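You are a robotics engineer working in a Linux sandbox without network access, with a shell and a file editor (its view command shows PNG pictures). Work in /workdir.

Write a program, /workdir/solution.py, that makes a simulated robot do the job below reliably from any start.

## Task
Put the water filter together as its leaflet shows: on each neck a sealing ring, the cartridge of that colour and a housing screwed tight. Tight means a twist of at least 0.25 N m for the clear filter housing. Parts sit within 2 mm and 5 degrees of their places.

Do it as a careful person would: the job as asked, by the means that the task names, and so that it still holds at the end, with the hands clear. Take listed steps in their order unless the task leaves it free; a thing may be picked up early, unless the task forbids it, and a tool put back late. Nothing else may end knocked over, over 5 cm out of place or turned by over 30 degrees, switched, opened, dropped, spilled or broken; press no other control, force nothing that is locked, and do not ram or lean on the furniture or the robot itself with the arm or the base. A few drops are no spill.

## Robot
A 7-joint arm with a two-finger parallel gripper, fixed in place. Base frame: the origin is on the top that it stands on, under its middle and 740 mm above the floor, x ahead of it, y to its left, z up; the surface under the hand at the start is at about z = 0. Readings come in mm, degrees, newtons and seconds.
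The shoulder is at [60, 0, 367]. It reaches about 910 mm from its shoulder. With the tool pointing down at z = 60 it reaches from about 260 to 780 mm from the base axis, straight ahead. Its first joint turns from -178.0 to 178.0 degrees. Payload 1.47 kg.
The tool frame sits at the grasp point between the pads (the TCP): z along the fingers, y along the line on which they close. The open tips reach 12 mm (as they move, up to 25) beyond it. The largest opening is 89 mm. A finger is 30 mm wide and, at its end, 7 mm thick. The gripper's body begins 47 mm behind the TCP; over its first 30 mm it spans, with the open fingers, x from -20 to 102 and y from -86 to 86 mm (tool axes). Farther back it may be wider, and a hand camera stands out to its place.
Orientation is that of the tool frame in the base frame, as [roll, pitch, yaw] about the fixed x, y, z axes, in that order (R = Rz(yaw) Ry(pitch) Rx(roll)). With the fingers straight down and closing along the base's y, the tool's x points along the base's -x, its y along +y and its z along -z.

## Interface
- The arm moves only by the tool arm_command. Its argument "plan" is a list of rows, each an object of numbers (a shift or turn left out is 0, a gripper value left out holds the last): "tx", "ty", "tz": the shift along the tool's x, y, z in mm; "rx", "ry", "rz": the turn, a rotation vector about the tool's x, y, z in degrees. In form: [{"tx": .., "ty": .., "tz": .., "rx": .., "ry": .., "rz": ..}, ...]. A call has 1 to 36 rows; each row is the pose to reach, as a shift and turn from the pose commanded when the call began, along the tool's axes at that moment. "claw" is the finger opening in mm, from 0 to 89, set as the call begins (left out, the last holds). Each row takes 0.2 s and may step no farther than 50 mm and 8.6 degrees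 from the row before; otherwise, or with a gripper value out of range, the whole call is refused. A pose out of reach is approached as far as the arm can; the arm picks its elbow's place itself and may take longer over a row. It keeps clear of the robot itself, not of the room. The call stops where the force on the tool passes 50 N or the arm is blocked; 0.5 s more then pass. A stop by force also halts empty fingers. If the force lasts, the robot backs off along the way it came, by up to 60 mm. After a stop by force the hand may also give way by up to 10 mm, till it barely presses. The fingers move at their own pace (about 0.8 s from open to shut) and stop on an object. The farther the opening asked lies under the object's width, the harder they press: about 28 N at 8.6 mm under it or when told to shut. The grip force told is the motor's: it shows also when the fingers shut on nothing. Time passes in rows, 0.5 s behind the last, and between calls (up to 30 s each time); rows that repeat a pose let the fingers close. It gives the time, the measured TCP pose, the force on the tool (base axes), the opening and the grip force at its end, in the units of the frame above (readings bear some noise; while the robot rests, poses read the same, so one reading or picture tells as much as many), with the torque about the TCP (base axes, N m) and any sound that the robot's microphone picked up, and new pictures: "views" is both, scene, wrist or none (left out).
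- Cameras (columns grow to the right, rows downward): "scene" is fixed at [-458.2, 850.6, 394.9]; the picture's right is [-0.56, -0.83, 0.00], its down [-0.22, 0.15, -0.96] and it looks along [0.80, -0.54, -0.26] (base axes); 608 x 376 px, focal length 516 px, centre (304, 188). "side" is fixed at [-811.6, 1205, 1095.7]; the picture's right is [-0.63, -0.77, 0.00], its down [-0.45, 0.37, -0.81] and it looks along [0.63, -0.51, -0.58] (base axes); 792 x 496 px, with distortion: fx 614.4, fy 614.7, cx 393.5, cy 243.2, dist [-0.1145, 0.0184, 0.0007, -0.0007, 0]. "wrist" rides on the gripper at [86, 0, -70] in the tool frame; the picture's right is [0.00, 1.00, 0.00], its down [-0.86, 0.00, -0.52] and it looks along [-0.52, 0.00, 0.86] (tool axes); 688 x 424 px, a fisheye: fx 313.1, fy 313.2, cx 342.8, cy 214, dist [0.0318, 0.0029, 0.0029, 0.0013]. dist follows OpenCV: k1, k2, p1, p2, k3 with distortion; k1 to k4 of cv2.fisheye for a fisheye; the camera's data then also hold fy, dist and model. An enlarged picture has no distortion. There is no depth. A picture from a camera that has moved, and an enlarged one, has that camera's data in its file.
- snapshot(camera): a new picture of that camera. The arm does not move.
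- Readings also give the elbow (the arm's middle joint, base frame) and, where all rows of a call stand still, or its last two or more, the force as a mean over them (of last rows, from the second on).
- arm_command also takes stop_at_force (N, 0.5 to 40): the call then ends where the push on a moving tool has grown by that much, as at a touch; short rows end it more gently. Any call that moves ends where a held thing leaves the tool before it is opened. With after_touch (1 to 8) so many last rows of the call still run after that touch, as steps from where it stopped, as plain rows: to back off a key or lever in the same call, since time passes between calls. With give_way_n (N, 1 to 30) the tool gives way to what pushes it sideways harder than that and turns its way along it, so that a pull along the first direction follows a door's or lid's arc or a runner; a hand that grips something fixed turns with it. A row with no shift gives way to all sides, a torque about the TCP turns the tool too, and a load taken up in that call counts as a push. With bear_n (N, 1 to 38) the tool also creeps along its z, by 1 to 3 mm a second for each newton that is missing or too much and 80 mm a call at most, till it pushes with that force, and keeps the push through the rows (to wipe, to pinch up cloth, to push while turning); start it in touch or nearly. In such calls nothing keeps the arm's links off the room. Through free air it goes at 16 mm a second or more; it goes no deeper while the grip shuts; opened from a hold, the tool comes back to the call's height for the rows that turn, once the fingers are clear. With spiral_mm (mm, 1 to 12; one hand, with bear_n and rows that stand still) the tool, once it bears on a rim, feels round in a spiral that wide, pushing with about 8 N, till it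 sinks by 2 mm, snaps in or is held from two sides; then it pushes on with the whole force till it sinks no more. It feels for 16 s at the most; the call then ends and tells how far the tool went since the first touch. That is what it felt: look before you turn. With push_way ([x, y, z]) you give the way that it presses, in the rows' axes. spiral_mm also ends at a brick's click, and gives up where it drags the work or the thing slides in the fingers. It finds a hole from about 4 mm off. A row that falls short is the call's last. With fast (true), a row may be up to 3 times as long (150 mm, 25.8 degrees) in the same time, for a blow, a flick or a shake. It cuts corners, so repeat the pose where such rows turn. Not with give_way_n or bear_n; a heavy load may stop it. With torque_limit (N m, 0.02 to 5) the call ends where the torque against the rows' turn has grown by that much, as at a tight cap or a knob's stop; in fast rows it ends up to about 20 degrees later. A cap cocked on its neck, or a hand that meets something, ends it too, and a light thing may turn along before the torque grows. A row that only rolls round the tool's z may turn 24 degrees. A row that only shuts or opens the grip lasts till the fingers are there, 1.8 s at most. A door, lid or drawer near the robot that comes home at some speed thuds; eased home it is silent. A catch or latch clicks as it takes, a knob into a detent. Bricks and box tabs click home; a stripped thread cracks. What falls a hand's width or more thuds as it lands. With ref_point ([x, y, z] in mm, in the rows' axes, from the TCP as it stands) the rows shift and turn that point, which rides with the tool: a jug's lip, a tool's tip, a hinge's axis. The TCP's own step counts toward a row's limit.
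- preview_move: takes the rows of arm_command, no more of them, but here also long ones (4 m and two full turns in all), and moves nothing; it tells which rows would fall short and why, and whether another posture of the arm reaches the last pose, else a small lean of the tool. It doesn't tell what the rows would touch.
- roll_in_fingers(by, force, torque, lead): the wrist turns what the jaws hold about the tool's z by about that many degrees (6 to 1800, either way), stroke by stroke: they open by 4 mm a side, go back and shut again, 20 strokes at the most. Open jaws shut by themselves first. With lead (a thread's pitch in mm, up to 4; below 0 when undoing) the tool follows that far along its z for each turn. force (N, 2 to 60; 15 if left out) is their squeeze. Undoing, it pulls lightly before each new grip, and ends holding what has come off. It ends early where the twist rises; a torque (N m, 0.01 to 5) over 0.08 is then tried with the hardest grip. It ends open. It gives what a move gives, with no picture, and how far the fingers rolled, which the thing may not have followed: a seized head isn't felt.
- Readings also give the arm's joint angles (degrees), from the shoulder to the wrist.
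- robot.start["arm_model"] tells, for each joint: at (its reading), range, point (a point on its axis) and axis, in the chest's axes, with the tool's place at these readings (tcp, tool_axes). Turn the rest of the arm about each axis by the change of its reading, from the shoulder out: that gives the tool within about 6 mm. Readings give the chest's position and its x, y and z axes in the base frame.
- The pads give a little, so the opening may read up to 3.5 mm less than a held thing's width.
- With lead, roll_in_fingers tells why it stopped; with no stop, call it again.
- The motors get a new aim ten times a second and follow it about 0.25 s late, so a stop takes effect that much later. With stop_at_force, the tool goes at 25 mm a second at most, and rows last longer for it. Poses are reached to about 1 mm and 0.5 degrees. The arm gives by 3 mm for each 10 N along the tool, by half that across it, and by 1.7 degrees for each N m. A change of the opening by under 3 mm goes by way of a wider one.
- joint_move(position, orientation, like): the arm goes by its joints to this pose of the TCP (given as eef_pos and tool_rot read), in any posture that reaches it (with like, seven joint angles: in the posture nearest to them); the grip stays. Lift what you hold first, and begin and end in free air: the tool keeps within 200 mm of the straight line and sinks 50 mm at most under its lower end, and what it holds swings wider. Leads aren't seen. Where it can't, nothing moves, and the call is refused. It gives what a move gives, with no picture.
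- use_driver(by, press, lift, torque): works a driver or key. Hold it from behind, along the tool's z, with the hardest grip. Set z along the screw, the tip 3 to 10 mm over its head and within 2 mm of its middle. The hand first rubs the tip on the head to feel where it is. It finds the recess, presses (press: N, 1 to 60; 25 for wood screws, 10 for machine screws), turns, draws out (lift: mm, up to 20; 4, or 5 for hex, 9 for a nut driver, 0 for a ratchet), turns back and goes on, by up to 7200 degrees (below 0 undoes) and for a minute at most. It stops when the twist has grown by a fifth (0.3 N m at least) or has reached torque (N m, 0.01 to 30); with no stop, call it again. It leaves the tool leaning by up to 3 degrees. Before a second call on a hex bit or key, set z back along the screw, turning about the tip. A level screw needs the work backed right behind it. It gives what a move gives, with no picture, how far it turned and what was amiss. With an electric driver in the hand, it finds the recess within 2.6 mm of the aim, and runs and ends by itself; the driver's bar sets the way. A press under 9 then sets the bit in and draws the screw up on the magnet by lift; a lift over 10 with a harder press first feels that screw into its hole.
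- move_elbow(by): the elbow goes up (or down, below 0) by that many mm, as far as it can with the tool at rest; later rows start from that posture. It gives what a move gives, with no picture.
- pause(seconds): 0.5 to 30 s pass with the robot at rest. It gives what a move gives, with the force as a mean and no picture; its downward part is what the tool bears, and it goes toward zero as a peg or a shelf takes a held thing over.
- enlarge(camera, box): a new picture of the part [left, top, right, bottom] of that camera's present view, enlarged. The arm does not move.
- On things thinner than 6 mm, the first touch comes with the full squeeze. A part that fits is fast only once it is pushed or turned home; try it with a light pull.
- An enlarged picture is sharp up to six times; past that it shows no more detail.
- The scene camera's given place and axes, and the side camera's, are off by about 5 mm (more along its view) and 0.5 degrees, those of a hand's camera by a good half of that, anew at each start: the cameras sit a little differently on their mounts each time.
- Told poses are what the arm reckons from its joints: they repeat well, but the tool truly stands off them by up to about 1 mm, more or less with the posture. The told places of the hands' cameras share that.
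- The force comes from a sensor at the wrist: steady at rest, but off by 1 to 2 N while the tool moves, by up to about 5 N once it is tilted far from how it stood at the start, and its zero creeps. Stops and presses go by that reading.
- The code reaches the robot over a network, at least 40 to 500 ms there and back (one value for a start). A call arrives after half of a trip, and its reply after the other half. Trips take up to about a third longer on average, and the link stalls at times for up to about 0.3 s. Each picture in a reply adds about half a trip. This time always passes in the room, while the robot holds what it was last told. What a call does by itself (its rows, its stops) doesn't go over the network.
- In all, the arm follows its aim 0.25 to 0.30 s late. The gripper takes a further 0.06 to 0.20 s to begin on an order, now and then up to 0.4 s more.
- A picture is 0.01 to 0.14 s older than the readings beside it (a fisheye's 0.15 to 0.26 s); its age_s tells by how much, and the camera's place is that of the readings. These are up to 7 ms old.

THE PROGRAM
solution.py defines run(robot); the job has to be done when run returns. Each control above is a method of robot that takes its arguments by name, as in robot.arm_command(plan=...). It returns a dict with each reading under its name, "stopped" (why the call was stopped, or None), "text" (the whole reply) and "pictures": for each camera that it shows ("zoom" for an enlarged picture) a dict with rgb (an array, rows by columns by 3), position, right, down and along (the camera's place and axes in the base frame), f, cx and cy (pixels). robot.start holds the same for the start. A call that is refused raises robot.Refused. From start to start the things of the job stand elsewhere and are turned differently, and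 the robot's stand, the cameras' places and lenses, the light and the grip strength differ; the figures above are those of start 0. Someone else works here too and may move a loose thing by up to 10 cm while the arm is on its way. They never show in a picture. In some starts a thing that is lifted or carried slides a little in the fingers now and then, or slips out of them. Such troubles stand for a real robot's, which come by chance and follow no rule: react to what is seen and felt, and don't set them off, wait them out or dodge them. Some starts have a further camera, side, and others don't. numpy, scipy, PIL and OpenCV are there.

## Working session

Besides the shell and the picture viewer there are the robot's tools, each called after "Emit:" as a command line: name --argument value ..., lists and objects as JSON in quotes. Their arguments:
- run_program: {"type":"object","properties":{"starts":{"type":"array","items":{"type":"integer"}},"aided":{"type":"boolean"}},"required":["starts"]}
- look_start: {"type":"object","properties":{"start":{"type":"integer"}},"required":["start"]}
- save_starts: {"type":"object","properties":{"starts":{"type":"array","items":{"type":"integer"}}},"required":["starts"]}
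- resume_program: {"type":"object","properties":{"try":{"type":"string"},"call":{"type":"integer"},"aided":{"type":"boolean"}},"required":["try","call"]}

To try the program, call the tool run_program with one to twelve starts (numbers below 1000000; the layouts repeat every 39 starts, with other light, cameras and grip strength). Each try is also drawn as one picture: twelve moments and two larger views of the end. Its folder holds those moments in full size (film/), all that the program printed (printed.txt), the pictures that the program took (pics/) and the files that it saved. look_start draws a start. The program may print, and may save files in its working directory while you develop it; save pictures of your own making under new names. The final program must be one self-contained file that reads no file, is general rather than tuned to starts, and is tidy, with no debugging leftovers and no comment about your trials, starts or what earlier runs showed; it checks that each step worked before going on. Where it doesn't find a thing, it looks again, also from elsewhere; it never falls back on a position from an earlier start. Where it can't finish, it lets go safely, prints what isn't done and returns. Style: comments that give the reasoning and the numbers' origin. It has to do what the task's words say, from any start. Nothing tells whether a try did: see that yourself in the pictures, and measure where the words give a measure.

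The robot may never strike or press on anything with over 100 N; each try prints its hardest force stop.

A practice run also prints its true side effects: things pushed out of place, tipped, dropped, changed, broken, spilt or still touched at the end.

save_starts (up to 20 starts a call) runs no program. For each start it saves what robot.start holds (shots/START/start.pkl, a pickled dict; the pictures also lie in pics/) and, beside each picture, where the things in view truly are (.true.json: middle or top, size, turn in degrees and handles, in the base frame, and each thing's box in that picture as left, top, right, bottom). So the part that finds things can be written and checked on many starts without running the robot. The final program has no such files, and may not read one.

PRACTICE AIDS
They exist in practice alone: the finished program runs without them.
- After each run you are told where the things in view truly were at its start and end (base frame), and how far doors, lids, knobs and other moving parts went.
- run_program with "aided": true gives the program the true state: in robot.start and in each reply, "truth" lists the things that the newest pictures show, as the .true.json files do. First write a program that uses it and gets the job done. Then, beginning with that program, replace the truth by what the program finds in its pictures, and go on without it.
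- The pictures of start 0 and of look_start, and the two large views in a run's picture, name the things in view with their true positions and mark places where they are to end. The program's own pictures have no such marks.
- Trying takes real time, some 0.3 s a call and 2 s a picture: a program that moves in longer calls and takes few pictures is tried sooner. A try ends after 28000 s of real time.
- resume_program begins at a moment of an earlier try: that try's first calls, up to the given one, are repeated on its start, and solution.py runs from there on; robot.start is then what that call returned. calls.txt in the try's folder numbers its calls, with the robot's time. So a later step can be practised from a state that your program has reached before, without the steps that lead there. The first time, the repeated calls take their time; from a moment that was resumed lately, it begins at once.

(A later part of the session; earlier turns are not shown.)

```bash
cd /workdir && cat src/9_job.py
```

```text
# ---------------------------------------------------------------- the job

# Places of the board's frame to look at: the board and the table round it, then the table's outskirts.
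NEAR_SPOTS = ((-380, -130), (-380, 130), (-130, 100), (-130, -100), (120, -30), (150, 130), (370, 100), (370, -100))
FAR_SPOTS = ((480, 220), (480, -220), (250, -270), (0, -270), (-250, -270), (-500, -220), (-500, 220), (-20, 0))
# The task asks for 0.25 N m; a third more covers the wrist sensor's error.
TIGHT = 0.33
STROKE = 120
ATTEMPTS = 8


def rolled(pose, angle):
    """The path of a roll about the tool's z."""
    return [pose @ Pose(rot=turn(UP * part)) for part in np.linspace(0, angle, abs(angle) // 20 + 1)[1:]]


class Job(Hand):
    """Finds the kit and fits its parts in the leaflet's order, checking each."""

    def __init__(self, robot):
        super().__init__(robot)
        self.labels = None
        self.surveyed = False

    def missing(self, kind):
        return (1 if kind in COLOURS else 3) - sum(stack.count(kind) for stack in self.room.stacks)

    def find_table(self):
        """Finds the board, by which the table and the walls are known, turning the camera about if need be."""
        views = [View(picture) for picture in self.robot.start["pictures"].values()]
        self.room.board = find_board(views)
        self.go(raised(self.aim, LEAFLET_HEIGHT + 55))
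        for twist in (-120, -40, 40, 120):
            if self.room.board is None:
                self.follow(sweep(self.aim, Pose(self.aim.p, tool_down(bearing(self.aim.p - AXIS) + twist)), 30.0))
                views.append(self.snapshot())
                self.room.board = find_board(views)
        if self.room.board is None:
            raise Trouble("the parts board is not to be seen")

    def look_round(self, spots):
        targets = [self.room.board((x, y, 0)) for x, y in spots]
        if flat_distance(targets[-1], self.pose.p) < flat_distance(targets[0], self.pose.p):
            targets.reverse()
        views = []
        for target in targets:
            if self.face(target, 410, bearing(target - AXIS), (20, 5, -10, -25)):
                # Open fingers hide the least.
                self.open_to(89.0)
                views.append(self.snapshot())
        if not views:
            raise Trouble("the arm finds no way to look round")
        return views

    def find_fixtures(self, views):
        room = self.room
        room.board = find_board(views, room.board) or room.board
        self.gain = white_balance(views, room.board)
        for view in views:
            view.gain = self.gain
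        room.leaflet = find_leaflet(views, room.board) or room.leaflet
        room.napkin = find_napkin(views, room.board) or room.napkin
        base = find_base(views, room.board)
        if room.leaflet is None or (base or room.base) is None:
            raise Trouble("the filter base or the leaflet is not to be seen")
        # Close-ups tell the base's place far better, as long as it has stayed there.
        if base is not None and (room.base is None or flat_distance(base.p, room.base.p) > 10 or abs(wrap(base.yaw - room.base.yaw)) > 6):
            room.base = base.shifted(UP * (0.0 if room.base is None else room.base.p[2]))

    def neck_area(self, indices):
        return np.vstack([self.room.base(grid(NECK_X[index] + np.array([-25, 25]), (-48, 25), (DECK, RIM))) for index in indices])

    def base_views(self):
        middle = self.room.neck(1, 50)
        sides = bearing(middle - AXIS) + np.array([-110, 0, 110])
        if lean_and_twist(self.pose)[1] > 0:
            sides = sides[::-1]
        distance = 215 + 30 * max(map(len, self.room.stacks))
        return [self.close_up(self.neck_area(range(3))) for side in sides if self.face(middle, distance, side)]

    def calibrate(self):
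        """Measures the base and, by turning the hand over it, the camera's true mount; reads the labels."""
        views = self.base_views()
        mount, base, quality = fit_mount(views, self.room.base) if len(views) > 1 else (None, None, 0.0)
        if quality < GOOD_FIT:
            self.room.base = None
            raise Trouble("the filter base could not be measured")
        self.mount, self.room.base = mount, base
        for view in views:
            view.correct(mount)
        self.labels = read_labels(views, base)

    def find_loose_parts(self, views):
        """Lists the parts that are not fitted yet; True if all were seen clearly."""
        room = self.room
        room.unknown_height, room.loose = -np.inf, []
        for view in views:
            view.correct(self.mount)
        masks = [open_mask(view, room) for view in views]
        fitted, complete = room.parts(), True
        for kind in filter(self.missing, SIZE):
            found = [(part, match) for part, match in find_parts(views, masks, room, kind, 1 if kind in COLOURS else 3)
                     if all(other.kind != kind or np.linalg.norm(other.pose.p - part.pose.p) > 20 for other in fitted)]
            found = found[:self.missing(kind)]
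            room.loose += [part for part, _ in found]
            complete &= sum(match > 0.55 for _, match in found) == self.missing(kind)
        return complete

    def survey(self, thorough):
        """Looks over the whole table and finds everything anew."""
        room = self.room
        if room.board is None:
            self.find_table()
        room.unknown_height, room.loose = max(room.unknown_height, OVER_PARTS), []
        views = self.look_round(NEAR_SPOTS + (FAR_SPOTS if thorough else ()))
        known = room.base
        self.find_fixtures(views)
        room.unknown_height = OVER_PARTS
        if self.labels is None:
            self.calibrate()
        elif room.base is not known or thorough:
            base, quality = fit_base(self.base_views(), room.base, room.parts())
            room.base = base if quality > GOOD_FIT - 0.1 else room.base
        if not self.find_loose_parts(views) and not thorough:
            room.unknown_height = OVER_PARTS
            self.find_loose_parts(views + self.look_round(FAR_SPOTS))
        self.surveyed = True

    def over_neck(self, index, bottom, rot):
        return self.carrying(self.room.neck(index, bottom + self.held.length / 2), UP, rot)

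    def carry_to(self, index, bottom):
        """Brings the held part over a neck, if possible with the camera on the labels' side."""
        kind = self.held.kind
        hand = np.vstack([finger_balls(CLEAR_WIDTH[kind]), PALM_BALLS])
        lowest = RIM if kind == "ring" else SEAT[kind]
        turns = [tool_down(self.room.base.yaw - 90 + side) for side in sorted(range(-165, 181, 15), key=abs)]
        goals = (self.over_neck(index, bottom, rot) for rot in turns
                 if self.room.clearance(placed(hand, self.over_neck(index, lowest, rot)), over_support=15.0) > 8)
        if self.travel(goals, lambda goal: straight(goal, goal.shifted(UP * (lowest - bottom - 4)), 10.0), 8) is None:
            raise Trouble("there is no way to the neck")

    def align(self, index, bottom):
        """Lines the held part up with the neck. Both are measured in one picture, so the camera's errors cancel."""
        room = self.room
        for _ in range(3):
            nearby = [other for other in range(3) if abs(other - index) < 2]
            view = self.close_up(np.vstack([self.neck_area(nearby), self.held.moved(self.pose).outline_points()]))
            self.measure_held(view)
            if abs(angle_in_hand(self.held)) > 15:
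                raise Trouble("the %s has turned in the fingers" % name_of(self.held.kind))
            base, quality = fit_base([view], room.base, room.parts() + [self.held.moved(self.pose)])
            if quality < GOOD_FIT - 0.1:
                raise Trouble("the filter base is not where it was")
            room.base = base
            goal = self.over_neck(index, bottom, self.aim.rot)
            near = np.linalg.norm(goal.p - self.pose.p) < 6
            self.go(goal, 15.0)
            if near:
                return
        raise Trouble("the %s does not stay put in the fingers" % name_of(self.held.kind))

    def held_bottom(self):
        return self.room.base.local(self.pose(self.held.end(-1)))[2]

    def lower(self, index, deepest, force):
        """Lowers the held part onto the neck. A ring has only 0.7 mm of play: it comes down anew if the joints stick off the middle."""
        rot = self.aim.rot
        self.feel(self.over_neck(index, deepest, rot), force)
        for _ in range(2):
            if self.held.kind == "ring" and flat_distance(self.pose(self.held.pose.p), self.room.neck(index)) > 0.5:
                self.go(self.over_neck(index, RIM + 8, rot))
                self.feel(self.over_neck(index, deepest, rot), force)

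    def place(self, index):
        """Puts the held part on a neck and lets go of it."""
        kind = self.held.kind
        # A housing has to pass over its cartridge.
        hover = DECK + SIZE["white"][1] + 14 if kind == "housing" else RIM + 20
        self.carry_to(index, hover)
        # A ring is let go at the rim, where the inner finger lands, and drops round the neck.
        # A cartridge sticks 9 mm short of home, and a housing rests on the thread 6 mm short.
        deepest, highest = {"ring": (RIM - 4, RIM + 4), "housing": (SEAT[kind], RIM - 3)}.get(kind, (SEAT[kind], RIM - 5))
        for again in (False, True):
            self.align(index, hover)
            self.lower(index, deepest, 3.0 if kind == "ring" else 5.0)
            if again and kind != "ring" and highest < self.held_bottom() < RIM + 2:
                self.push_down(9.0, spiral_mm=3.0)
            if self.held_bottom() < highest:
                if kind in COLOURS:
                    self.push_down(15.0)
                return self.release()
            self.rejoin()
            self.go(self.aim.shifted(UP * (hover - self.held_bottom())), 12.0)
        raise Trouble("the %s does not go onto its neck" % name_of(kind))

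    def come_over(self, part, index, height, sides, then=lambda pose: []):
        """Brings the empty hand over a part on its neck, the camera toward the first bearing of `sides` that leaves room.

        Gives the pose at `height` to go down to; the path `then(pose)` from there is clear too.
        """
        def work(above):
            return plunge(above) + then(above.shifted(-UP * STAND_OFF))

        balls = self.balls(self.opening)
        goals = (Pose(self.room.neck(index, height + STAND_OFF), tool_down(side)) for side in sides)
        above = self.travel((goal for goal in goals if all(
            self.room.clearance(placed(balls, pose), but=part, over_support=10.0) > 4 for pose in work(goal))), work, 12)
        if above is None:
            raise Trouble("something is in the hand's way at the neck")
        return above.shifted(-UP * STAND_OFF)

    def press_home(self, part, index):
        """Presses a cartridge down by its top, or a ring that hangs askew by its high side, the neck between the fingers."""
        opening, force = (45.0, 6.0) if part.kind == "ring" else (0.0, 20.0)
        self.open_to(opening)
        across = bearing(part.pose.z) + 90
        sides = sorted(across + np.arange(0, 360, 15), key=lambda side: abs(heading(side - across)[1]))
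        self.feel(self.come_over(part, index, SEAT[part.kind] + part.length + tip_depth(opening) + 0.5, sides), 4.0)
        self.push_down(force)
        self.withdraw()

    def screw_tight(self, part, index):
        """Turns a housing till it is tight: some three turns, by the tube just under its dome."""
        # The hand is wound back between short strokes, so that it keeps to the room that was checked.
        def stroke(pose):
            return rolled(pose, STROKE)

        sides = self.aim.yaw + np.arange(0, 360, 15)
        grip = None
        for _ in range(14):
            if grip is None:
                self.open_to(CLEAR_WIDTH["housing"])
                grip = self.come_over(part, index, SEAT["housing"] + part.length - 9, sides, stroke)
                if self.feel(grip, 5.0):
                    raise Trouble("the fingers met something on the way to the housing")
            self.take_reply(self.robot.roll_in_fingers(by=STROKE, force=20, torque=TIGHT, lead=PITCH))
            if self.reply["stopped"]:
                break
            self.rejoin()
            back = rolled(self.aim, -STROKE)
            back += straight(back[-1], Pose(np.r_[grip.p[:2], self.aim.p[2]], grip.rot), 10.0)
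            # The elbow wanders a little with each stroke; if it has gone too far, the hand comes anew.
            if self.at_ease(self.kinematics.track(back + stroke(back[-1]), self.joints)):
                self.follow(back)
            else:
                self.withdraw()
                grip = None
        stopped = self.reply["stopped"] or "it keeps turning"
        self.withdraw()
        if "torque asked for" not in stopped:
            raise Trouble("the housing did not come tight: " + stopped)

    def sits_home(self, part, index):
        """Looks at a part on its neck. The task allows 2 mm and 5 degrees; a little is kept for the measuring."""
        home = self.room.seated(part.kind, index)
        view = self.close_up(home.outline_points())
        seen, quality = fit_part([view], home, self.room.parts(part) + self.room.necks(), (0.5, 0.5, 5, 3, 3, 3))
        return quality > GOOD_FIT - 0.1 and np.linalg.norm(seen.pose.p - home.pose.p) < 1.6 and seen.tilt < 4

    def is_on_neck(self, part, index):
        """Whether a part is far enough down on a neck to be pressed or screwed home."""
        lower_end = self.room.base.local(part.end(-1)) - (NECK_X[index], 0, 0)
        return np.hypot(*lower_end[:2]) < 3 and lower_end[2] < RIM - 2 and part.tilt < (30 if part.kind == "ring" else 6)

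    def fit(self, kind, index):
        room = self.room
        parts = [part for part in room.loose if part.kind == kind]
        if not parts:
            raise Trouble("the %s is not to be seen" % name_of(kind))
        part = min(parts, key=lambda part: flat_distance(part.pose.p, room.neck(index)))
        for _ in range(2):
            self.examine(part)
            if not self.is_on_neck(part, index):
                self.fetch(part)
                part = self.place(index)
            elif kind != "housing":
                self.press_home(part, index)
            if kind == "housing":
                self.screw_tight(part, index)
            if self.sits_home(part, index):
                room.loose.remove(part)
                room.stacks[index].append(kind)
                return
        raise Trouble("the %s does not sit home" % name_of(kind))

    def next_step(self):
        """The kind and the neck that are due: the leaflet has all rings first, then the cartridges, then the housings."""
        room = self.room
        level = min(map(len, room.stacks))
        steps = [(("ring", self.labels[index], "housing")[level], index) for index, stack in enumerate(room.stacks) if len(stack) == level]
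        # A part that has been left on a neck is seen to first.
        return min(steps, key=lambda step: not any(
            part.kind == step[0] and flat_distance(part.pose.p, room.neck(step[1])) < 30 for part in room.loose))

    def assemble(self):
        failures = 0
        while min(map(len, self.room.stacks)) < 3 and failures < ATTEMPTS:
            try:
                if not self.surveyed:
                    self.survey(thorough=failures > 1)
                self.fit(*self.next_step())
                failures = 0
            except (Trouble, self.robot.Refused) as trouble:
                print("Looking again, because", trouble)
                failures, self.surveyed = failures + 1, False
                self.let_go()

    def finish(self):
        """Takes the hand well clear and tells what is not done."""
        with suppress(Trouble, self.robot.Refused):
            self.go(raised(self.aim, 300.0))
        for index, stack in enumerate(self.room.stacks):
            for name in ("ring", "cartridge", "housing")[len(stack):]:
                print("Not done: the %s of neck %d from the inlet" % (name, index + 1))
        if min(map(len, self.room.stacks)) == 3:
            print("The filter is put together.")


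def run(robot):
    job = Job(robot)
    job.assemble()
    job.finish()
```

```bash
cd /workdir && cat t_plan.py t_ref.py dev_log.py build.sh resume.sh res.py x_jm.py
```

```text
"""offline planner test: python3 t_plan.py [-v] [-r seed] layouts..."""
import sys,pickle,glob,json,time,traceback
import core
from core import *
np.set_printoptions(suppress=True,precision=0,linewidth=200)
def things(s):
    th={}
    for f in glob.glob(f'shots/{s}/pics/*.true.json'):
        for t in json.load(open(f))['things']: th[(t['name'],tuple(t['centre']))]=t
    return list(th.values())
class Refused(Exception): pass
class Fake:
    Refused=Refused
    def __init__(s,start):
        s.start=start; s.K=Kinematics(start); s.j=np.array(start['joint angles']); s.cmd=Pose.read(start); s.w=88.8; s.grip=0; s.t=0; s.calls=0; s.lev=99; s.rolls=0; s.hops=0; s.jump=0; s.short=0
    def reply(s,stopped=None):
        s.calls+=1; _,_,P=s.K.chain(s.j); pts=s.K.chain(s.j)[0]
        return {'eef_pos':P.p.tolist(),'tool_rot':Rotation.from_matrix(P.rot).as_euler('xyz',degrees=True).tolist(),'joint angles':s.j.tolist(),'gripper_width':s.w,'grasp_force':0,'stopped':stopped,'time':s.t,'elbow':pts[3],'force':[0,0,0]}
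    def poses(s,plan): return [s.cmd@Pose((r['tx'],r['ty'],r['tz']),turn((r['rx'],r['ry'],r['rz']))) for r in plan]
    def run(s,poses):
        for P in poses:
            j=s.K.solve(P,s.j)
            if j is None: s.short+=1; s.cmd=s.K.chain(s.j)[2]; return
            s.jump=max(s.jump,np.abs(j-s.j)[:6].max()); s.j=j; s.cmd=P; s.lev=min(s.lev,s.K.leverage(j)); s.t+=.2
    def arm_command(s,plan,claw=None,**k):
        if claw is not None: s.w=max(claw,s.grip if claw==0 else 0); s.t+=1
        s.run(s.poses(plan)); s.t+=.5; return s.reply()
    def preview_move(s,plan): return {'text':'ok' if s.K.track(s.poses(plan),s.j) else 'fall short'}
    def joint_move(s,position,orientation,like):
        s.j=np.array(like); s.cmd=s.K.chain(s.j)[2]; s.t+=1.5; s.hops+=1; return s.reply()
    def roll_in_fingers(s,by,**k):
        if s.j[6]>62: print('   J7!',s.j)
        s.rolls+=1; s.run([s.cmd@Pose(rot=turn(UP*a)) for a in range(12,by+1,12)]); s.t+=8; s.w=72
        return s.reply('torque asked for' if s.rolls%4==0 else None)
V='-v' in sys.argv
class Sim(Job):
    def close_up(self,*a): self.pics+=1; return None
    def snapshot(self): self.pics+=1; return View(self.lens)
    def measure_held(self,view): pass
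    def take(self,part,grips):
        self.robot.grip=GRIP_WIDTH[part.kind]; r=super().take(part,grips); self.robot.grip=0
        if V and r: print('   took',part.kind,part.pose.p,'angle %.0f'%angle_in_hand(self.held),self.joints)
        return r
    def set_down(self):
        self.sets+=1; p=super().set_down(); p.pose=resting(p,self.room).pose
        if V: print('   set',p.kind,p.pose.p,p.pose.z*57,self.joints)
        return p
    def sits_home(self,part,index): return True
    def travel(self,goals,work=lambda g:[],choice=4):
        t=time.time(); h=self.robot.hops; r=super().travel(goals,work,choice)
        if V and (r is None or self.robot.hops>h or time.time()-t>3): print('     travel',sys._getframe(1).f_code.co_name,None if r is None else r.p,'hops',self.robot.hops-h,self.joints,'%.1fs'%(time.time()-t))
        if r is None and sys._getframe(1).f_code.co_name=='face': self.blind+=1
        self.detours+=self.robot.hops>h
        return r
core.measure_part=lambda views,part,b,room:(part,1.0)
core.fit_part=lambda views,part,*a,**k:(part,1.0)
core.fit_base=lambda views,base,*a:(base,1.0)
core.upside_down=lambda v,p:False
def layout(s,job,rng,shake):
    T=things(s); rings=[t for t in T if 'ring' in t['name']]; y=rings[0]['yaw']+180
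    r=np.array([t['centre'] for t in rings]); B=Pose.flat(*(r.mean(0)[:2]+215*heading(y)[:2]),y)
    if len(rings)!=3 or B.local(AXIS)[1]>0:
        b=[t for t in T if 'board' in t['name']][0]; B=Pose.flat(*b['centre'][:2],b['yaw'])
    room=job.room; room.board=B; base=B@Pose((-15,-60,0))
    L=[t for t in T if 'leaflet' in t['name']]
    leaf=(Pose.flat(*L[0]['centre'][:2],L[0]['yaw']) if L else B@Pose((50,275,0)))@Pose((0,-91,0))
    N=[t for t in T if 'napkin' in t['name']]; nap=(np.r_[N[0]['centre'][:2],0],110.) if N else None
    parts=[Part('ring',B@Pose((-215,v,22))) for v in (-95,0,95)]
    for t in T:
        k='housing' if 'housing' in t['name'] else t['name'].split()[0] if 'cartridge' in t['name'] else None
        if k: parts.append(Part(k,Pose.along(t['centre'],heading(t['yaw']+rng.choice([90,-90])) if t['tilt']>45 else UP)))
    if not L:
        def gap(u):
            room.leaflet=B@Pose((u,184,0)); return min(30,min(room.fixture_distance(p.outline_points()).min() for p in parts))
        room.unknown_height=-np.inf; leaf=B@Pose((max((50,20,80,-11,110),key=gap),184,0)); room.leaflet=None; room.unknown_height=LEAFLET_HEIGHT
    return base,leaf,nap,parts
def one(s,seed):
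    rng=np.random.default_rng(seed); st=pickle.load(open(f'shots/{s}/start.pkl','rb')); R=Fake(st); job=Sim(R); job.pics=job.sets=job.blind=job.detours=0
    base,leaf,nap,parts=layout(s,job,rng,0); room=job.room; t0=time.time(); note=''
    try:
        job.go(raised(job.aim,320)); job.look_round(NEAR_SPOTS)
        room.base,room.leaflet,room.napkin=base,leaf,nap; room.unknown_height=OVER_PARTS
        nb=len(job.base_views()); job.labels=COLOURS; room.unknown_height=-np.inf; room.loose=parts
        if nb<3: note+=' baseviews%d'%nb
        if seed:
            for p in parts:
                if rng.random()<.4:
                    for _ in range(30):
                        q=Part(p.kind,p.pose.shifted(heading(rng.uniform(0,360))*rng.uniform(30,100)))
                        if seed%2==0 and q.kind!='ring': q.pose=Pose.along(q.pose.p,heading(rng.uniform(0,360)))
                        q=resting(q,room); pts=q.outline_points()
                        if room.clearance(np.c_[pts,np.zeros(len(pts))],but=p,over_support=10)>9 and np.ptp(room.floor(pts))==0 and room.floor(pts)[0]<DECK and (np.abs(room.board.local(q.pose.p)[:2])<TABLE_HALF-40).all(): p.pose=q.pose; break
        while min(map(len,room.stacks))<3:
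            k,i=job.next_step()
            if not any(p.kind==k for p in room.loose): room.stacks[i].append(k); note+=' no-'+k; continue
            if V: print('fit',k,i)
            try: job.fit(k,i)
            except Trouble as e:
                p=min((p for p in room.loose if p.kind==k),key=lambda p:flat_distance(p.pose.p,room.neck(i)),default=None)
                note+=' FAIL[%s %d: %s %s]'%(k,i,e,None if p is None else (p.pose.p,p.pose.z*57,round(flat_distance(p.pose.p,AXIS))))
                if job.held is None and p is not None: room.loose.remove(p)
                job.held=None; room.stacks[i].append(k); job.let_go()
    except Exception: note+=traceback.format_exc()[-500:]
    print(s,seed,'t%.0f calls %d pics %d sets %d blind %d detours %d hops %d lev %.0f jump %.0f short %d cpu %.0f'%(R.t,R.calls,job.pics,job.sets,job.blind,job.detours,R.hops,R.lev,R.jump,R.short,time.time()-t0),note,flush=True)
if __name__=='__main__':
    a=[x for x in sys.argv[1:] if x!='-v']; seed=0
    if a and a[0]=='-r': seed=int(a[1]); a=a[2:]
    for s in map(int,a): one(s,seed)
import re
from t_dbg import *
job=setup(13,[-20,-20,0,150,0,40,0]); K=job.kinematics
def vec(s): return np.array([float(x) for x in s.split()])
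seen=[]
for run in ('023_start12','026_start13'):
  for l in open(f'runs/{run}/log.txt'):
    if 'joint_move' not in l: continue
    b=re.findall(r'\[([^\]]*)\]',l); ref='REFUSED' in l
    j=vec(b[0] if ref else b[1])
    if any(r==ref and np.abs(j-o)[:6].max()<12 for r,o in seen): continue
    seen.append((ref,j))
    if ref or j[5]<10:
        pts,ax,T=K.chain(j); print(run[:3],l.split()[0],'REF' if ref else 'ok ',j,'tcp',T.p,'lean %.0f'%angle_between(T.z,-UP),'elb',pts[3],'wr',pts[5],'lev %.0f'%K.leverage(j))


# ---- development tracing (not part of the final program)
import time as _time, pickle as _pickle, traceback as _tb
np.set_printoptions(suppress=True, precision=1, linewidth=200)
_J = []; _V = [0]; _T0 = _time.time(); _DEPTH = [0]; _N = [0]
def _fmt(o):
    if isinstance(o, Part): return '%s@%s/%s' % (o.kind, o.pose.p, np.round(o.pose.z * 57.3, 0))
    if isinstance(o, Pose): return 'P%s/y%.1f/l%.0f' % (o.p, o.yaw, min(angle_between(o.z, -UP), angle_between(o.z, UP)))
    if isinstance(o, (float, np.floating)): return '%.2f' % o
    if isinstance(o, (tuple, list)): return '(' + ', '.join(map(_fmt, o[:6])) + ')'
    if isinstance(o, View): return 'V'
    if isinstance(o, (int, str, bool, type(None), np.ndarray, np.bool_)): return str(o)
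    return '.'
def _log(*a):
    t = _J[0].reply['time'] if _J else 0
    with open('log.txt', 'a') as f: f.write('%4d %5.0f %4.0f ' % (_N[0], t, _time.time() - _T0) + ' ' * _DEPTH[0] + ' '.join(x if isinstance(x, str) else _fmt(x) for x in a) + '\n')
def _wrap(owner, name, args=0, enter=False, state=False):
    fn = globals()[name] if owner is None else getattr(owner, name)
    def w(*a, **k):
        shown = _fmt(list(a[1:1 + args])) if args else ''
        if enter: _log('>' + name, shown); _DEPTH[0] += 1
        try: r = fn(*a, **k)
        except Exception as e:
            if enter: _DEPTH[0] -= 1
            _log('!' + name, repr(e)[:200]); raise
        if enter: _DEPTH[0] -= 1
        if not enter or r is not None or state:
            j = _J[0] if _J else None
            _log(name, '' if enter else shown, '->', r, *(('|', j.pose, 'w%.1f' % j.opening, 'F', np.array(j.reply['force']), 'J', j.joints.round(), j.reply.get('stopped')) if state else ()))
        return r
    if owner is None: globals()[name] = w
    else: setattr(owner, name, w)
for _n in ('find_base', 'find_leaflet', 'find_napkin', 'find_parts', 'fit_base', 'fit_mount', 'fit_part', 'bore_shade', 'read_labels'): _wrap(None, _n)
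_mp = measure_part
def measure_part(*a):
    g = globals(); keep = g['fit_part']; g['fit_part'] = _FP
    try: r = _mp(*a)
    finally: g['fit_part'] = keep
    _log('measure_part', r); return r
_FP = fit_part.__closure__[[c.cell_contents.__class__.__name__ for c in fit_part.__closure__].index('function')].cell_contents
for _n in ('feel', 'push_down', 'claw'): _wrap(Arm, _n, 1, state=True)
_wrap(Pilot, 'travel', state=True); pass
for _n in ('examine', 'take', 'set_down', 'let_go', 'release'): _wrap(Hand, _n, 1, True)
for _n in ('survey', 'fit', 'place', 'align', 'screw_tight', 'press_home', 'sits_home'): _wrap(Job, _n, 2, True)
_mh = Hand.measure_held
def _measure_held(self, view):
    before = self.held; _mh(self, view); _log('held', before, '=>', self.held)
Hand.measure_held = _measure_held
def _plain(o):
    if isinstance(o, Pose): return ('P', o.p, o.rot)
    if isinstance(o, Part): return ('T', o.kind, _plain(o.pose))
    if isinstance(o, list): return [_plain(x) for x in o]
    return o
def _object(o):
    if isinstance(o, tuple) and isinstance(o[0], str): return Pose(o[1], o[2]) if o[0] == 'P' else Part(o[1], _object(o[2]))
    if isinstance(o, list): return [_object(x) for x in o]
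    return o
_ns = Job.next_step
def _next_step(self):
    state = {k: _plain(getattr(self, k)) for k in ('mount', 'gain', 'labels', 'aim', 'camera')}
    state['lens'] = dict(self.lens, rgb=self.lens['rgb'].shape)
    _pickle.dump((state, {k: _plain(v) for k, v in vars(self.room).items()}), open('state_%03d.pkl' % _N[0], 'wb'))
    return _ns(self)
Job.next_step = _next_step
_STATE = None
def _make(robot):
    if _STATE is None: job = Job(_Robot(robot))
    else:
        import base64
        _N[0] = _STATE[0]; state, room = _pickle.loads(base64.b64decode(_STATE[1]))
        state['lens']['rgb'] = np.zeros(state['lens']['rgb'], np.uint8)
        proxy = _Robot(robot); proxy.start = dict(robot.start, pictures={'wrist': state['lens']})
        job = Job(proxy); job.surveyed = True
        for k, v in state.items(): setattr(job, k, _object(v))
        for k, v in room.items(): setattr(job.room, k, _object(v))
    _J.append(job); return job
class _Robot:
    def __init__(self, r): self._r = r; self.start = r.start; self.Refused = r.Refused
    def __getattr__(self, n):
        fn = getattr(self._r, n)
        def w(**k):
            try: r = fn(**k)
            except self.Refused as e:
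                _log('REFUSED', n, str(e)[:80], np.array(k.get('like', [])).round(), np.array(k.get('position', [])).round()); raise
            _N[0] += 1
            if n in ('roll_in_fingers', 'move_elbow', 'joint_move'): _log(n, np.array(r['eef_pos']), np.array(r['joint angles']).round(), np.array(r['torque']) * 100, r.get('fingers rolled'), r.get('strokes'), r.get('stopped'))
            elif n == 'arm_command' and r.get('stopped') and 'stop_at_force' not in k: _log('STOP', r['stopped'])
            elif n in ('enlarge', 'snapshot'): _log('pic', n)
            if 'sound' in r: _log('SOUND', str(r['sound']))
            return r
        return w
def run(robot):
    job = _make(robot)
    try:
        job.assemble(); job.finish()
    except Exception:
        _log(_tb.format_exc()); print(_tb.format_exc()[-600:])
    _log('end', job.room.stacks)
#!/bin/bash
# usage: ./build.sh [extra files appended]
cd /workdir; cat src/[0-9]*.py > core.py; cat core.py "$@" > solution.py; python3 -m py_compile solution.py
#!/bin/bash
# usage: ./resume.sh runs/NNN_startS CALL [extras]  -> builds solution.py with that state
cd /workdir; echo "_STATE = ($2, '$(base64 -w0 $1/state_$(printf %03d $2).pkl)')" > _state.py; shift; shift; ./build.sh dev_log.py _state.py "$@"
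"""summary of runs: python3 res.py 018 [...]"""
import sys,glob,re
for n in sys.argv[1:]:
    for d in sorted(glob.glob('runs/%s*'%n)):
        try: L=open(d+'/log.txt').read().splitlines()
        except OSError: print(d,'no log'); continue
        print(d,L[-1][:15],'OK' if L[-1].count('housing')==3 else 'FAIL '+L[-1][15:], 'set_downs',sum('>set_down' in l for l in L),'press',sum('>press_home' in l for l in L),'surveys',sum('>survey' in l for l in L))
        last=None
        for l in L:
            m=re.search(r'!(\w+) (.*)',l)
            if m and m.group(2)!=last: print('    ',l[:15],m.group(0)[:150])
            last=m.group(2) if m else None
            if 'SOUND' in l or 'STOP' in l or 'Traceback' in l: print('    ',l[:170])

def run(robot):
    np.set_printoptions(suppress=True, precision=0, linewidth=200)
    K = Kinematics(_MODEL); J = [np.array(robot.start['joint angles'])]
    def jm(j):
        j = np.array(j, float); P = K.chain(j)[2]
        try:
            r = robot.joint_move(position=P.p.tolist(), orientation=Rotation.from_matrix(P.rot).as_euler('xyz', degrees=True).tolist(), like=j.tolist())
            J[0] = np.array(r['joint angles']); return True
        except robot.Refused as e:
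            return False
    def to(P):
        j = K.track(straight(K.chain(J[0])[2], P, 20.), J[0])[-1]; return jm(j)
    robot.arm_command(plan=[{}], claw=11.)
    print(jm([-45, -10, 0, 128, 0, 62, 0]), jm([-15, -10, 0, 128, 0, 62, 0]))
    out = []
    for z in (250, 150, 80, 60, 50, 42, 36, 30):
        out.append((z, to(Pose((575, -130, z), tool_down(-15)))))
        if not out[-1][1]: break
    print('table', out); to(Pose((575, -130, 200), tool_down(-15)))
    print([jm(j) for j in ([-15, -10, 0, 128, 0, 62, 0], [21,-43,7,162,7,42,-6], [27,-45,-17,162,47,10,34], [31,-45,-40,164,85,-21,77], [38,-44,-65,163,128,-53,112])])
    out = []
    for p in ((160, -190, 170), (160, -190, 130), (160, -190, 110), (160, -190, 95), (131, -190, 160), (131, -190, 130), (131, -190, 115), (131, -190, 101), (131, -179, 160), (131, -179, 140), (131, -179, 125), (131, -179, 110), (131, -179, 101)):
        out.append((p, to(Pose(p, tool_down(105))), J[0].round().tolist()))
    for o in out: print(o)
```

```bash
cd /workdir && export OMP_NUM_THREADS=1 OPENBLAS_NUM_THREADS=1 && cat t_dbg.py && python3 t_ref.py | cut -c1-170; grep -h REFUSED runs/02[36]*/log.txt | head -3
```

```text
import sys; sys.argv=sys.argv[:1]
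from t_plan import *
def setup(s,j,held=None,w=24):
    st=pickle.load(open(f'shots/{s}/start.pkl','rb')); R=Fake(st); job=Sim(R); job.pics=job.sets=job.blind=job.detours=0
    base,leaf,nap,parts=layout(s,job,np.random.default_rng(0),0); room=job.room
    room.base,room.leaflet,room.napkin=base,leaf,nap; room.unknown_height=-np.inf; room.loose=parts
    R.j=np.array(j,float); R.cmd=R.K.chain(R.j)[2]; R.w=w; job.reply=R.reply(); job.aim=R.cmd; return job
if __name__=='__main__':
  for j in ([-38,-45,-79,169,-69,48,142],[58,-35,-98,165,-77,36,-8]):
    job=setup(21,j); K=job.kinematics; print(job.aim.p,job.link_gap(job.joints),K.leverage(job.joints))
    jj=job.joints
    for P in straight(job.aim,raised(job.aim,300),20):
        jj=K.solve(P,jj)
        if jj is None: print('none'); break
        print(P.p,jj,round(K.leverage(jj)),round(job.link_gap(jj)),round(job.gap(P)),K.chain(jj)[0][3])
023 51 ok  [ 31. -45. -40. 164.  85. -21.  77.] tcp [ 417. -145.  306.] lean 51 elb [ -76. -121.  603.] wr [245. -55. 476.] lev 16
023 52 ok  [ 38. -44. -65. 163. 128. -53. 112.] tcp [ 175. -139.  178.] lean 0 elb [ -59. -153.  593.] wr [ 247. -115.  425.] lev 73
023 56 ok  [ 32. -52. -38. 139. 151. -86.  63.] tcp [ 178. -135.  380.] lean 1 elb [ -97. -136.  580.] wr [ 251. -125.  628.] lev 115
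023 74 ok  [  66.  -27.  -38.  154.  115.  -56. -131.] tcp [368. -63. 296.] lean 35 elb [  50. -101.  647.] wr [287.  98. 481.] lev 70
023 75 ok  [  27.   -3.    3.  154.  115.  -56. -108.] tcp [359. -86. 285.] lean 49 elb [ 92.  19. 662.] wr [295. 135. 400.] lev 69
023 76 ok  [-17.  21.  48. 153. 116. -54. -88.] tcp [307. -59. 162.] lean 35 elb [203.  -3. 628.] wr [294. 144. 322.] lev 62
023 77 ok  [-61.  45.  93. 151. 118. -53. -68.] tcp [305.  54. 152.] lean 0 elb [ 205. -154.  576.] wr [316. 128. 399.] lev 77
023 85 ok  [-80.  34.  90. 156. 121. -40. -22.] tcp [285. -25. 129.] lean 1 elb [ 140. -152.  610.] wr [320.  39. 377.] lev 62
023 86 ok  [-104.   27.   93.  159.  127.  -34.   22.] tcp [244. -93. 126.] lean 1 elb [  79. -140.  629.] wr [303. -49. 374.] lev 49
023 131 ok  [-82.  46.  68. 134. 114. -45. -50.] tcp [ 355. -164.   99.] lean 3 elb [ 139. -216.  556.] wr [ 408. -125.  349.] lev 64
023 132 ok  [-99.  38.  73. 143. 117. -39.  -7.] tcp [ 292. -193.  110.] lean 4 elb [  79. -198.  588.] wr [ 345. -161.  361.] lev 61
023 133 ok  [-116.   30.   76.  151.  120.  -33.   34.] tcp [ 213. -211.  110.] lean 3 elb [  37. -164.  614.] wr [ 276. -190.  359.] lev 57
023 142 ok  [-24.  36.  45. 102.  80. -27.   8.] tcp [736.  19. 282.] lean 50 elb [260. -48. 582.] wr [547.  95. 440.] lev 19
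026 35 ok  [ -76.  -24.    0.  146. -118.   -2.   48.] tcp [ 240. -415.  377.] lean 57 elb [ 43.  69. 656.] wr [ 123. -253.  540.] lev 19
026 36 ok  [-103.  -17.   42.  158. -160.  -36.   61.] tcp [ 172. -138.  179.] lean 1 elb [105.  39. 659.] wr [ 185. -212.  426.] lev 46
026 42 REF [-117.  -45.   34.  139. -156.  -82.   89.] tcp [ 174. -129.  378.] lean 1 elb [166. 144. 605.] wr [ 165. -207.  624.] lev 109
026 44 ok  [-108.  -41.   31.  138. -160.  -79.  105.] tcp [ 173. -132.  379.] lean 0 elb [135. 142. 618.] wr [ 177. -207.  626.] lev 105
026 46 ok  [-106.  -32.   30.  139. -121.  -47.  106.] tcp [ 326. -276.  394.] lean 43 elb [117. 105. 640.] wr [ 166. -240.  593.] lev 59
026 47 ok  [-107.  -25.   31.  142.  -77.  -17.  102.] tcp [ 313. -434.  440.] lean 62 elb [110.  71. 652.] wr [ 155. -261.  549.] lev 12
026 55 ok  [-100.  -12.   42.  151.  -82.    5.  -70.] tcp [ 320. -356.  241.] lean 39 elb [ 99.  16. 662.] wr [ 214. -232.  442.] lev 20
026 56 ok  [-104.  -16.   47.  154. -120.  -16.  -70.] tcp [ 315. -239.  201.] lean 28 elb [109.  36. 658.] wr [ 211. -216.  437.] lev 17
026 60 REF [-100.  -44.   39.  139. -153.  -78.  -40.] tcp [230. -94. 361.] lean 1 elb [123. 166. 606.] wr [ 246. -163.  610.] lev 101
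026 61 REF [ -99.  -38.   49.  145. -148.  -65.  -39.] tcp [254. -91. 290.] lean 1 elb [123. 145. 619.] wr [ 273. -162.  538.] lev 81
026 70 ok  [-99. -26.  84. 149. -36.   9.  25.] tcp [ 492. -165.  230.] lean 40 elb [131. 114. 633.] wr [348. -57. 416.] lev 68
026 71 ok  [-98. -40.  84. 153. -73. -25.  25.] tcp [482. -46. 193.] lean 37 elb [137. 175. 595.] wr [332. -46. 403.] lev 26
026 72 ok  [ -99.  -52.   84.  156. -112.  -58.   27.] tcp [294.  24. 149.] lean 1 elb [147. 216. 552.] wr [317. -49. 396.] lev 80
026 125 REF [-134.  -47.   62.  165. -129.  -56.  141.] tcp [ 174. -120.  183.] lean 1 elb [231. 110. 585.] wr [ 140. -192.  429.] lev 76
026 135 REF [-125.  -34.   57.  162. -139.  -46.  155.] tcp [ 176. -128.  183.] lean 0 elb [177.  89. 626.] wr [ 156. -202.  430.] lev 61
026 140 REF [-141.  -59.   65.  166. -121.  -66.  147.] tcp [ 179. -128.  186.] lean 1 elb [276. 114. 537.] wr [ 131. -188.  433.] lev 83
026 145 REF [-147.  -73.   68.  168. -115.  -78.  154.] tcp [ 176. -127.  184.] lean 0 elb [317. 108. 471.] wr [ 122. -181.  431.] lev 82
026 149 ok  [-140.  -50.   54.  155.  -84.  -37.  170.] tcp [ 236. -383.  324.] lean 50 elb [244.  99. 579.] wr [ 131. -223.  497.] lev 36
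026 150 ok  [-146.  -34.   58.  150.  -37.   -0.  168.] tcp [  83. -491.  361.] lean 55 elb [202.  42. 625.] wr [ 108. -265.  482.] lev 52
026 184 ok  [  8. -42. -71. 144.  43.   6.  -8.] tcp [ 302. -450.  362.] lean 62 elb [-115.  -75.  596.] wr [ 137. -291.  482.] lev 64
026 185 ok  [ 22. -40. -67. 156.  82. -20. -23.] tcp [ 309. -328.  239.] lean 43 elb [ -82. -109.  605.] wr [ 216. -198.  442.] lev 16
026 235 ok  [  27.  -62.  -85.  120.  116.  -75. -116.] tcp [  55. -386.  233.] lean 5 elb [-145. -163.  509.] wr [ 101. -413.  485.] lev 90
026 237 ok  [ 42. -48. -72. 138. 128. -63. -42.] tcp [ 232. -251.  252.] lean 7 elb [ -60. -176.  575.] wr [ 278. -238.  505.] lev 85
026 239 ok  [ 56. -35. -59. 157. 141. -50.  30.] tcp [235. -72. 202.] lean 1 elb [  16. -146.  623.] wr [301. -37. 450.] lev 65
026 252 ok  [-10. -42. -58. 141.  74. -33. -68.] tcp [  51. -510.  413.] lean 61 elb [-120.  -13.  603.] wr [  89. -288.  540.] lev 32
026 253 ok  [-45. -28. -30. 149.  34.  -2. -71.] tcp [ 151. -489.  433.] lean 58 elb [-27.  50. 647.] wr [ 102. -251.  522.] lev 38
026 264 ok  [-98. -24.  17. 156. -46.   8.  -2.] tcp [ 143. -436.  324.] lean 43 elb [ 85.  70. 655.] wr [ 105. -233.  480.] lev 35
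026 264 REF [-116.  -35.   39.  159.  -89.  -25.   39.] tcp [ 267. -341.  302.] lean 46 elb [149. 106. 630.] wr [ 131. -210.  478.] lev 21
026 265 REF [-109.  -32.   29.  157.  -76.  -15.   21.] tcp [ 238. -398.  353.] lean 53 elb [122. 102. 640.] wr [ 117. -217.  493.] lev 12
026 269 ok  [-108.  -29.   29.  158.  -68.   -8.  -36.] tcp [ 213. -409.  331.] lean 50 elb [116.  89. 645.] wr [ 117. -220.  478.] lev 15
026 270 REF [-119.  -40.   39.  156. -105.  -39.  -81.] tcp [ 275. -294.  309.] lean 41 elb [165. 121. 618.] wr [ 132. -210.  507.] lev 45
026 277 REF [-134.  -32.   62.  157.  -88.  -21.   80.] tcp [ 254. -342.  228.] lean 37 elb [187.  64. 628.] wr [ 155. -229.  438.] lev 15
026 313 ok  [-133.  -30.   55.  144.  -68.   -1.   83.] tcp [ 213. -482.  372.] lean 58 elb [174.  59. 636.] wr [ 163. -269.  511.] lev 26
026 313 REF [-132.  -39.   55.  151. -102.  -31.   83.] tcp [ 266. -343.  283.] lean 40 elb [200.  91. 614.] wr [ 162. -237.  494.] lev 34
026 401 REF [-77. -49.  26. 155.  22.  67. -20.] tcp [ 252. -203.  319.] lean 5 elb [ 40. 190. 595.] wr [ 207. -116.  558.] lev 110
026 402 REF [-74. -40.  10. 153.  30.  63. -50.] tcp [ 262. -239.  332.] lean 21 elb [ 28. 145. 625.] wr [ 160. -174.  560.] lev 113
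026 465 ok  [-10. -28.  -4. 149. 115. -13.  57.] tcp [ 427. -210.  374.] lean 54 elb [-30.  12. 650.] wr [294. -62. 540.] lev 17
026 466 ok  [  2. -28. -33. 156. 160. -50.  94.] tcp [ 179. -118.  234.] lean 0 elb [-38. -32. 646.] wr [ 254. -136.  481.] lev 71
026 470 ok  [  1. -23. -33. 152. 123. -26.  91.] tcp [ 283. -276.  259.] lean 33 elb [-13. -30. 654.] wr [ 270. -150.  484.] lev 31
026 471 ok  [  1. -18. -32. 150.  83.  -2.  92.] tcp [ 416. -289.  301.] lean 46 elb [ 12. -29. 659.] wr [ 286. -150.  477.] lev 11
026 477 REF [-77. -65.  30. 173.  29.  70. -24.] tcp [ 190. -152.  240.] lean 1 elb [ 30. 246. 532.] wr [165. -75. 485.] lev 84
026 664 ok  [  0. -28. -27. 146. 124. -38.  92.] tcp [ 284. -289.  332.] lean 38 elb [-36. -24. 648.] wr [ 278. -140.  542.] lev 48
026 671 REF [-81. -67.  23. 162.  21.  84. -24.] tcp [ 184. -149.  313.] lean 0 elb [ 41. 251. 526.] wr [164. -76. 560.] lev 107
026 770 ok  [  2. -24. -25. 140.  83. -18.  94.] tcp [ 442. -324.  455.] lean 63 elb [-15. -25. 654.] wr [ 307. -132.  563.] lev 11
026 776 REF [-83. -64.  19. 148.  17.  94. -24.] tcp [ 190. -148.  395.] lean 1 elb [ 48. 242. 540.] wr [167. -73. 641.] lev 125
  42    61   96  REFUSED joint_move it found no way there; nothing moved [-117.  -45.   34.  139. -156.  -82.   89.] [ 173. -130.  380.]
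  44    65  101  REFUSED joint_move it found no way there; nothing moved [-110.  -41.   32.  138. -159.  -80.   66.] [ 175. -132.  379.]
  60    96  142   REFUSED joint_move it found no way there; nothing moved [-100.  -44.   39.  139. -153.  -78.  -40.] [230. -90. 360.]
```

```bash
cd /workdir && export OMP_NUM_THREADS=1 OPENBLAS_NUM_THREADS=1 && sed -n 60,100p runs/026_start13/log.txt | cut -c1-190; ls runs/026_start13 | head -30; sed -n 36,48p runs/026_start13/calls.txt | cut -c1-300
```

```text
  59    87  132  >examine (ring@[293.9  33.   20.9]/[ 1. -2. 57.])
  60    96  142   REFUSED joint_move it found no way there; nothing moved [-100.  -44.   39.  139. -153.  -78.  -40.] [230. -90. 360.]
  61    97  144   REFUSED joint_move it found no way there; nothing moved [ -99.  -38.   49.  145. -148.  -65.  -39.] [255. -91. 291.]
  63   100  151   joint_move [ 347.6 -249.2  363.4] [ -95.  -28.   28.  141. -124.  -41.  -72.] [ -1. -11.   5.] None None None
  64   102  153   joint_move [ 352.4 -402.7  409.8] [-97. -22.  29. 143. -81. -13. -75.] [-11. -14.  11.] None None None
  65   104  155   joint_move [ 233.3 -462.8  343.5] [-95. -16.  27. 144. -43.  16. -73.] [-8.  5. -3.] None None None
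  66   105  157   joint_move [ 181.3 -350.3  221.6] [-94. -10.  26. 145.  -2.  45. -73.] [2. 9. 0.] None None None
  67   107  159   joint_move [ 273.6 -297.6  210.6] [-94.  -9.  43. 145.  -2.  45. -40.] [-1.  9. -1.] None None None
  68   108  162   joint_move [ 344.3 -218.9  195.2] [-94.  -9.  61. 145.  -2.  45.  -6.] [-7. 10.  0.] None None None
  69   110  163   joint_move [ 387.5 -122.4  176.8] [-98.  -8.  83. 145.  -2.  45.  28.] [-4. 10. -1.] None None None
  70   111  165   joint_move [ 491.9 -163.6  230.8] [-99. -26.  84. 149. -36.   9.  25.] [-5. -7.  4.] None None None
  71   113  167   joint_move [484.6 -47.8 195.6] [-98. -40.  84. 153. -73. -25.  25.] [  0. -14.   5.] None None None
  72   114  169   joint_move [293.1  25.5 149.6] [ -99.  -52.   84.  156. -112.  -58.   27.] [-2. 10.  0.] None None None
  73   117  170   travel  -> P[293.   25.7 145.6]/y83.0/l0 | P[292.3  25.9 146.7]/y83.0/l0 w88.8 F [ 0.2  0.1 -0.1] J [ -99.  -52.   85.  156. -112.  -58.   27.] None
  74   117  171   pic enlarge
  76   122  178   travel  -> P[288.   37.4 145.6]/y-37.0/l0 | P[288.1  37.3 146. ]/y-36.9/l0 w88.8 F [ 0.4  0.2 -0.1] J [ -97.  -69.   84.  158. -104.  -73.  143.] None
  77   122  180   pic enlarge
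  77   122  181   measure_part (ring@[293.2  31.5  22.4]/[ 0.  0. 57.], 1.00)
  77   122  181  >take (ring@[293.2  31.5  22.4]/[ 0.  0. 57.])
  78   124  183   claw (24.00) -> None | P[288.1  37.4 146. ]/y-36.8/l0 w24.4 F [0.4 0.2 0.1] J [ -97.  -69.   84.  158. -104.  -73.  143.] None
  80   126  186   travel  -> P[308.3  46.6  95.3]/y-45.0/l0 | P[308.   46.8  95.3]/y-45.1/l0 w24.4 F [0.2 0.3 0.1] J [-101.  -71.   97.  154.  -93.  -70.  151.] None
  81   126  188   pic enlarge
  81   126  188   fit_part  -> (ring@[293.6  31.7  22.5]/[ 0.  0. 57.], 1.00)
  83   131  193   feel (P[308.6  46.8  44.4]/y-45.0/l0) -> True | P[308.4  46.8  45.5]/y-45.1/l0 w24.4 F [0.5 0.  0.6] J [-106.  -73.  108.  153.  -82.  -67.  147.] stopped in row 14: the fo
  85   133  201   claw (0.00) -> None | P[308.5  46.9  45.5]/y-45.1/l0 w10.8 F [0.5 0.2 0.1] J [-106.  -73.  108.  153.  -82.  -67.  147.] None
  85   133  201  take  -> True
  85   133  201  >place (0)
  87   142  225   travel  -> P[218.  -85.2 101.1]/y119.8/l0 | P[218.3 -85.2 100.7]/y119.6/l0 w10.8 F [0.4 0.2 0. ] J [-136.  -29.   89.  167. -112.  -32.  -51.] None
  87   142  225   >align (0, 76.00)
  88   142  227    pic enlarge
  88   142  227    fit_part  -> (ring@[237.2 -75.2  78.4]/[-2.  3. 57.], 1.00)
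  88   142  227    held ring@[ 0.  21.3 23. ]/[  0.   0. -57.] => ring@[-0.6 21.4 22.3]/[  4.  -0. -57.]
  88   142  227    fit_base  -> (P[ 176.4 -134.4    0.1]/y-135.3/l0, 0.82)
  90   146  235   feel (P[218.8 -85.9  76.5]/y119.8/l4) -> True | P[219.5 -85.9  82.4]/y119.9/l4 w10.8 F [0.4 0.7 1.4] J [-151.  -32.  104.  164. -109.  -34.  -55.] stopped in row 6: the for
  92   148  242   feel (P[218.8 -85.9  76.5]/y119.8/l4) -> True | P[218.7 -86.   82.5]/y119.9/l4 w10.8 F [0.4 0.6 1.2] J [-151.  -32.  104.  164. -109.  -34.  -55.] stopped in row 4: the for
  92   148  242   >release ()
  93   149  244    claw (24.00) -> None | P[218.7 -86.   82.4]/y119.9/l4 w24.0 F [ 0.3  0.1 -0.1] J [-151.  -32.  104.  164. -109.  -34.  -55.] None
  94   151  246   release  -> ring@[236.6 -74.6  60.1]/[-0. -0. 57.]
  94   151  246  place  -> ring@[236.6 -74.6  60.1]/[-0. -0. 57.]
  94   151  246  >sits_home (ring@[236.6 -74.6  60.1]/[-0. -0. 57.], 0)
  95   151  248   pic enlarge
calls.txt
film
film.png
log.txt
pics
printed.txt
solution.py
state_059.pkl
state_095.pkl
state_181.pkl
state_198.pkl
state_220.pkl
state_247.pkl
state_364.pkl
state_495.pkl
state_584.pkl
state_685.pkl
state_790.pkl
state_879.pkl
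state_972.pkl
36 51.0 s joint_move
37 52.8 s arm_command
38 52.9 s enlarge
39 53.2 s preview_move
40 57.0 s arm_command
41 57.2 s enlarge
42 61.4 s arm_command
43 63.3 s arm_command
44 64.8 s joint_move
45 66.8 s arm_command
46 68.3 s joint_move
47 70.2 s joint_move
48 71.7 s joint_move
```

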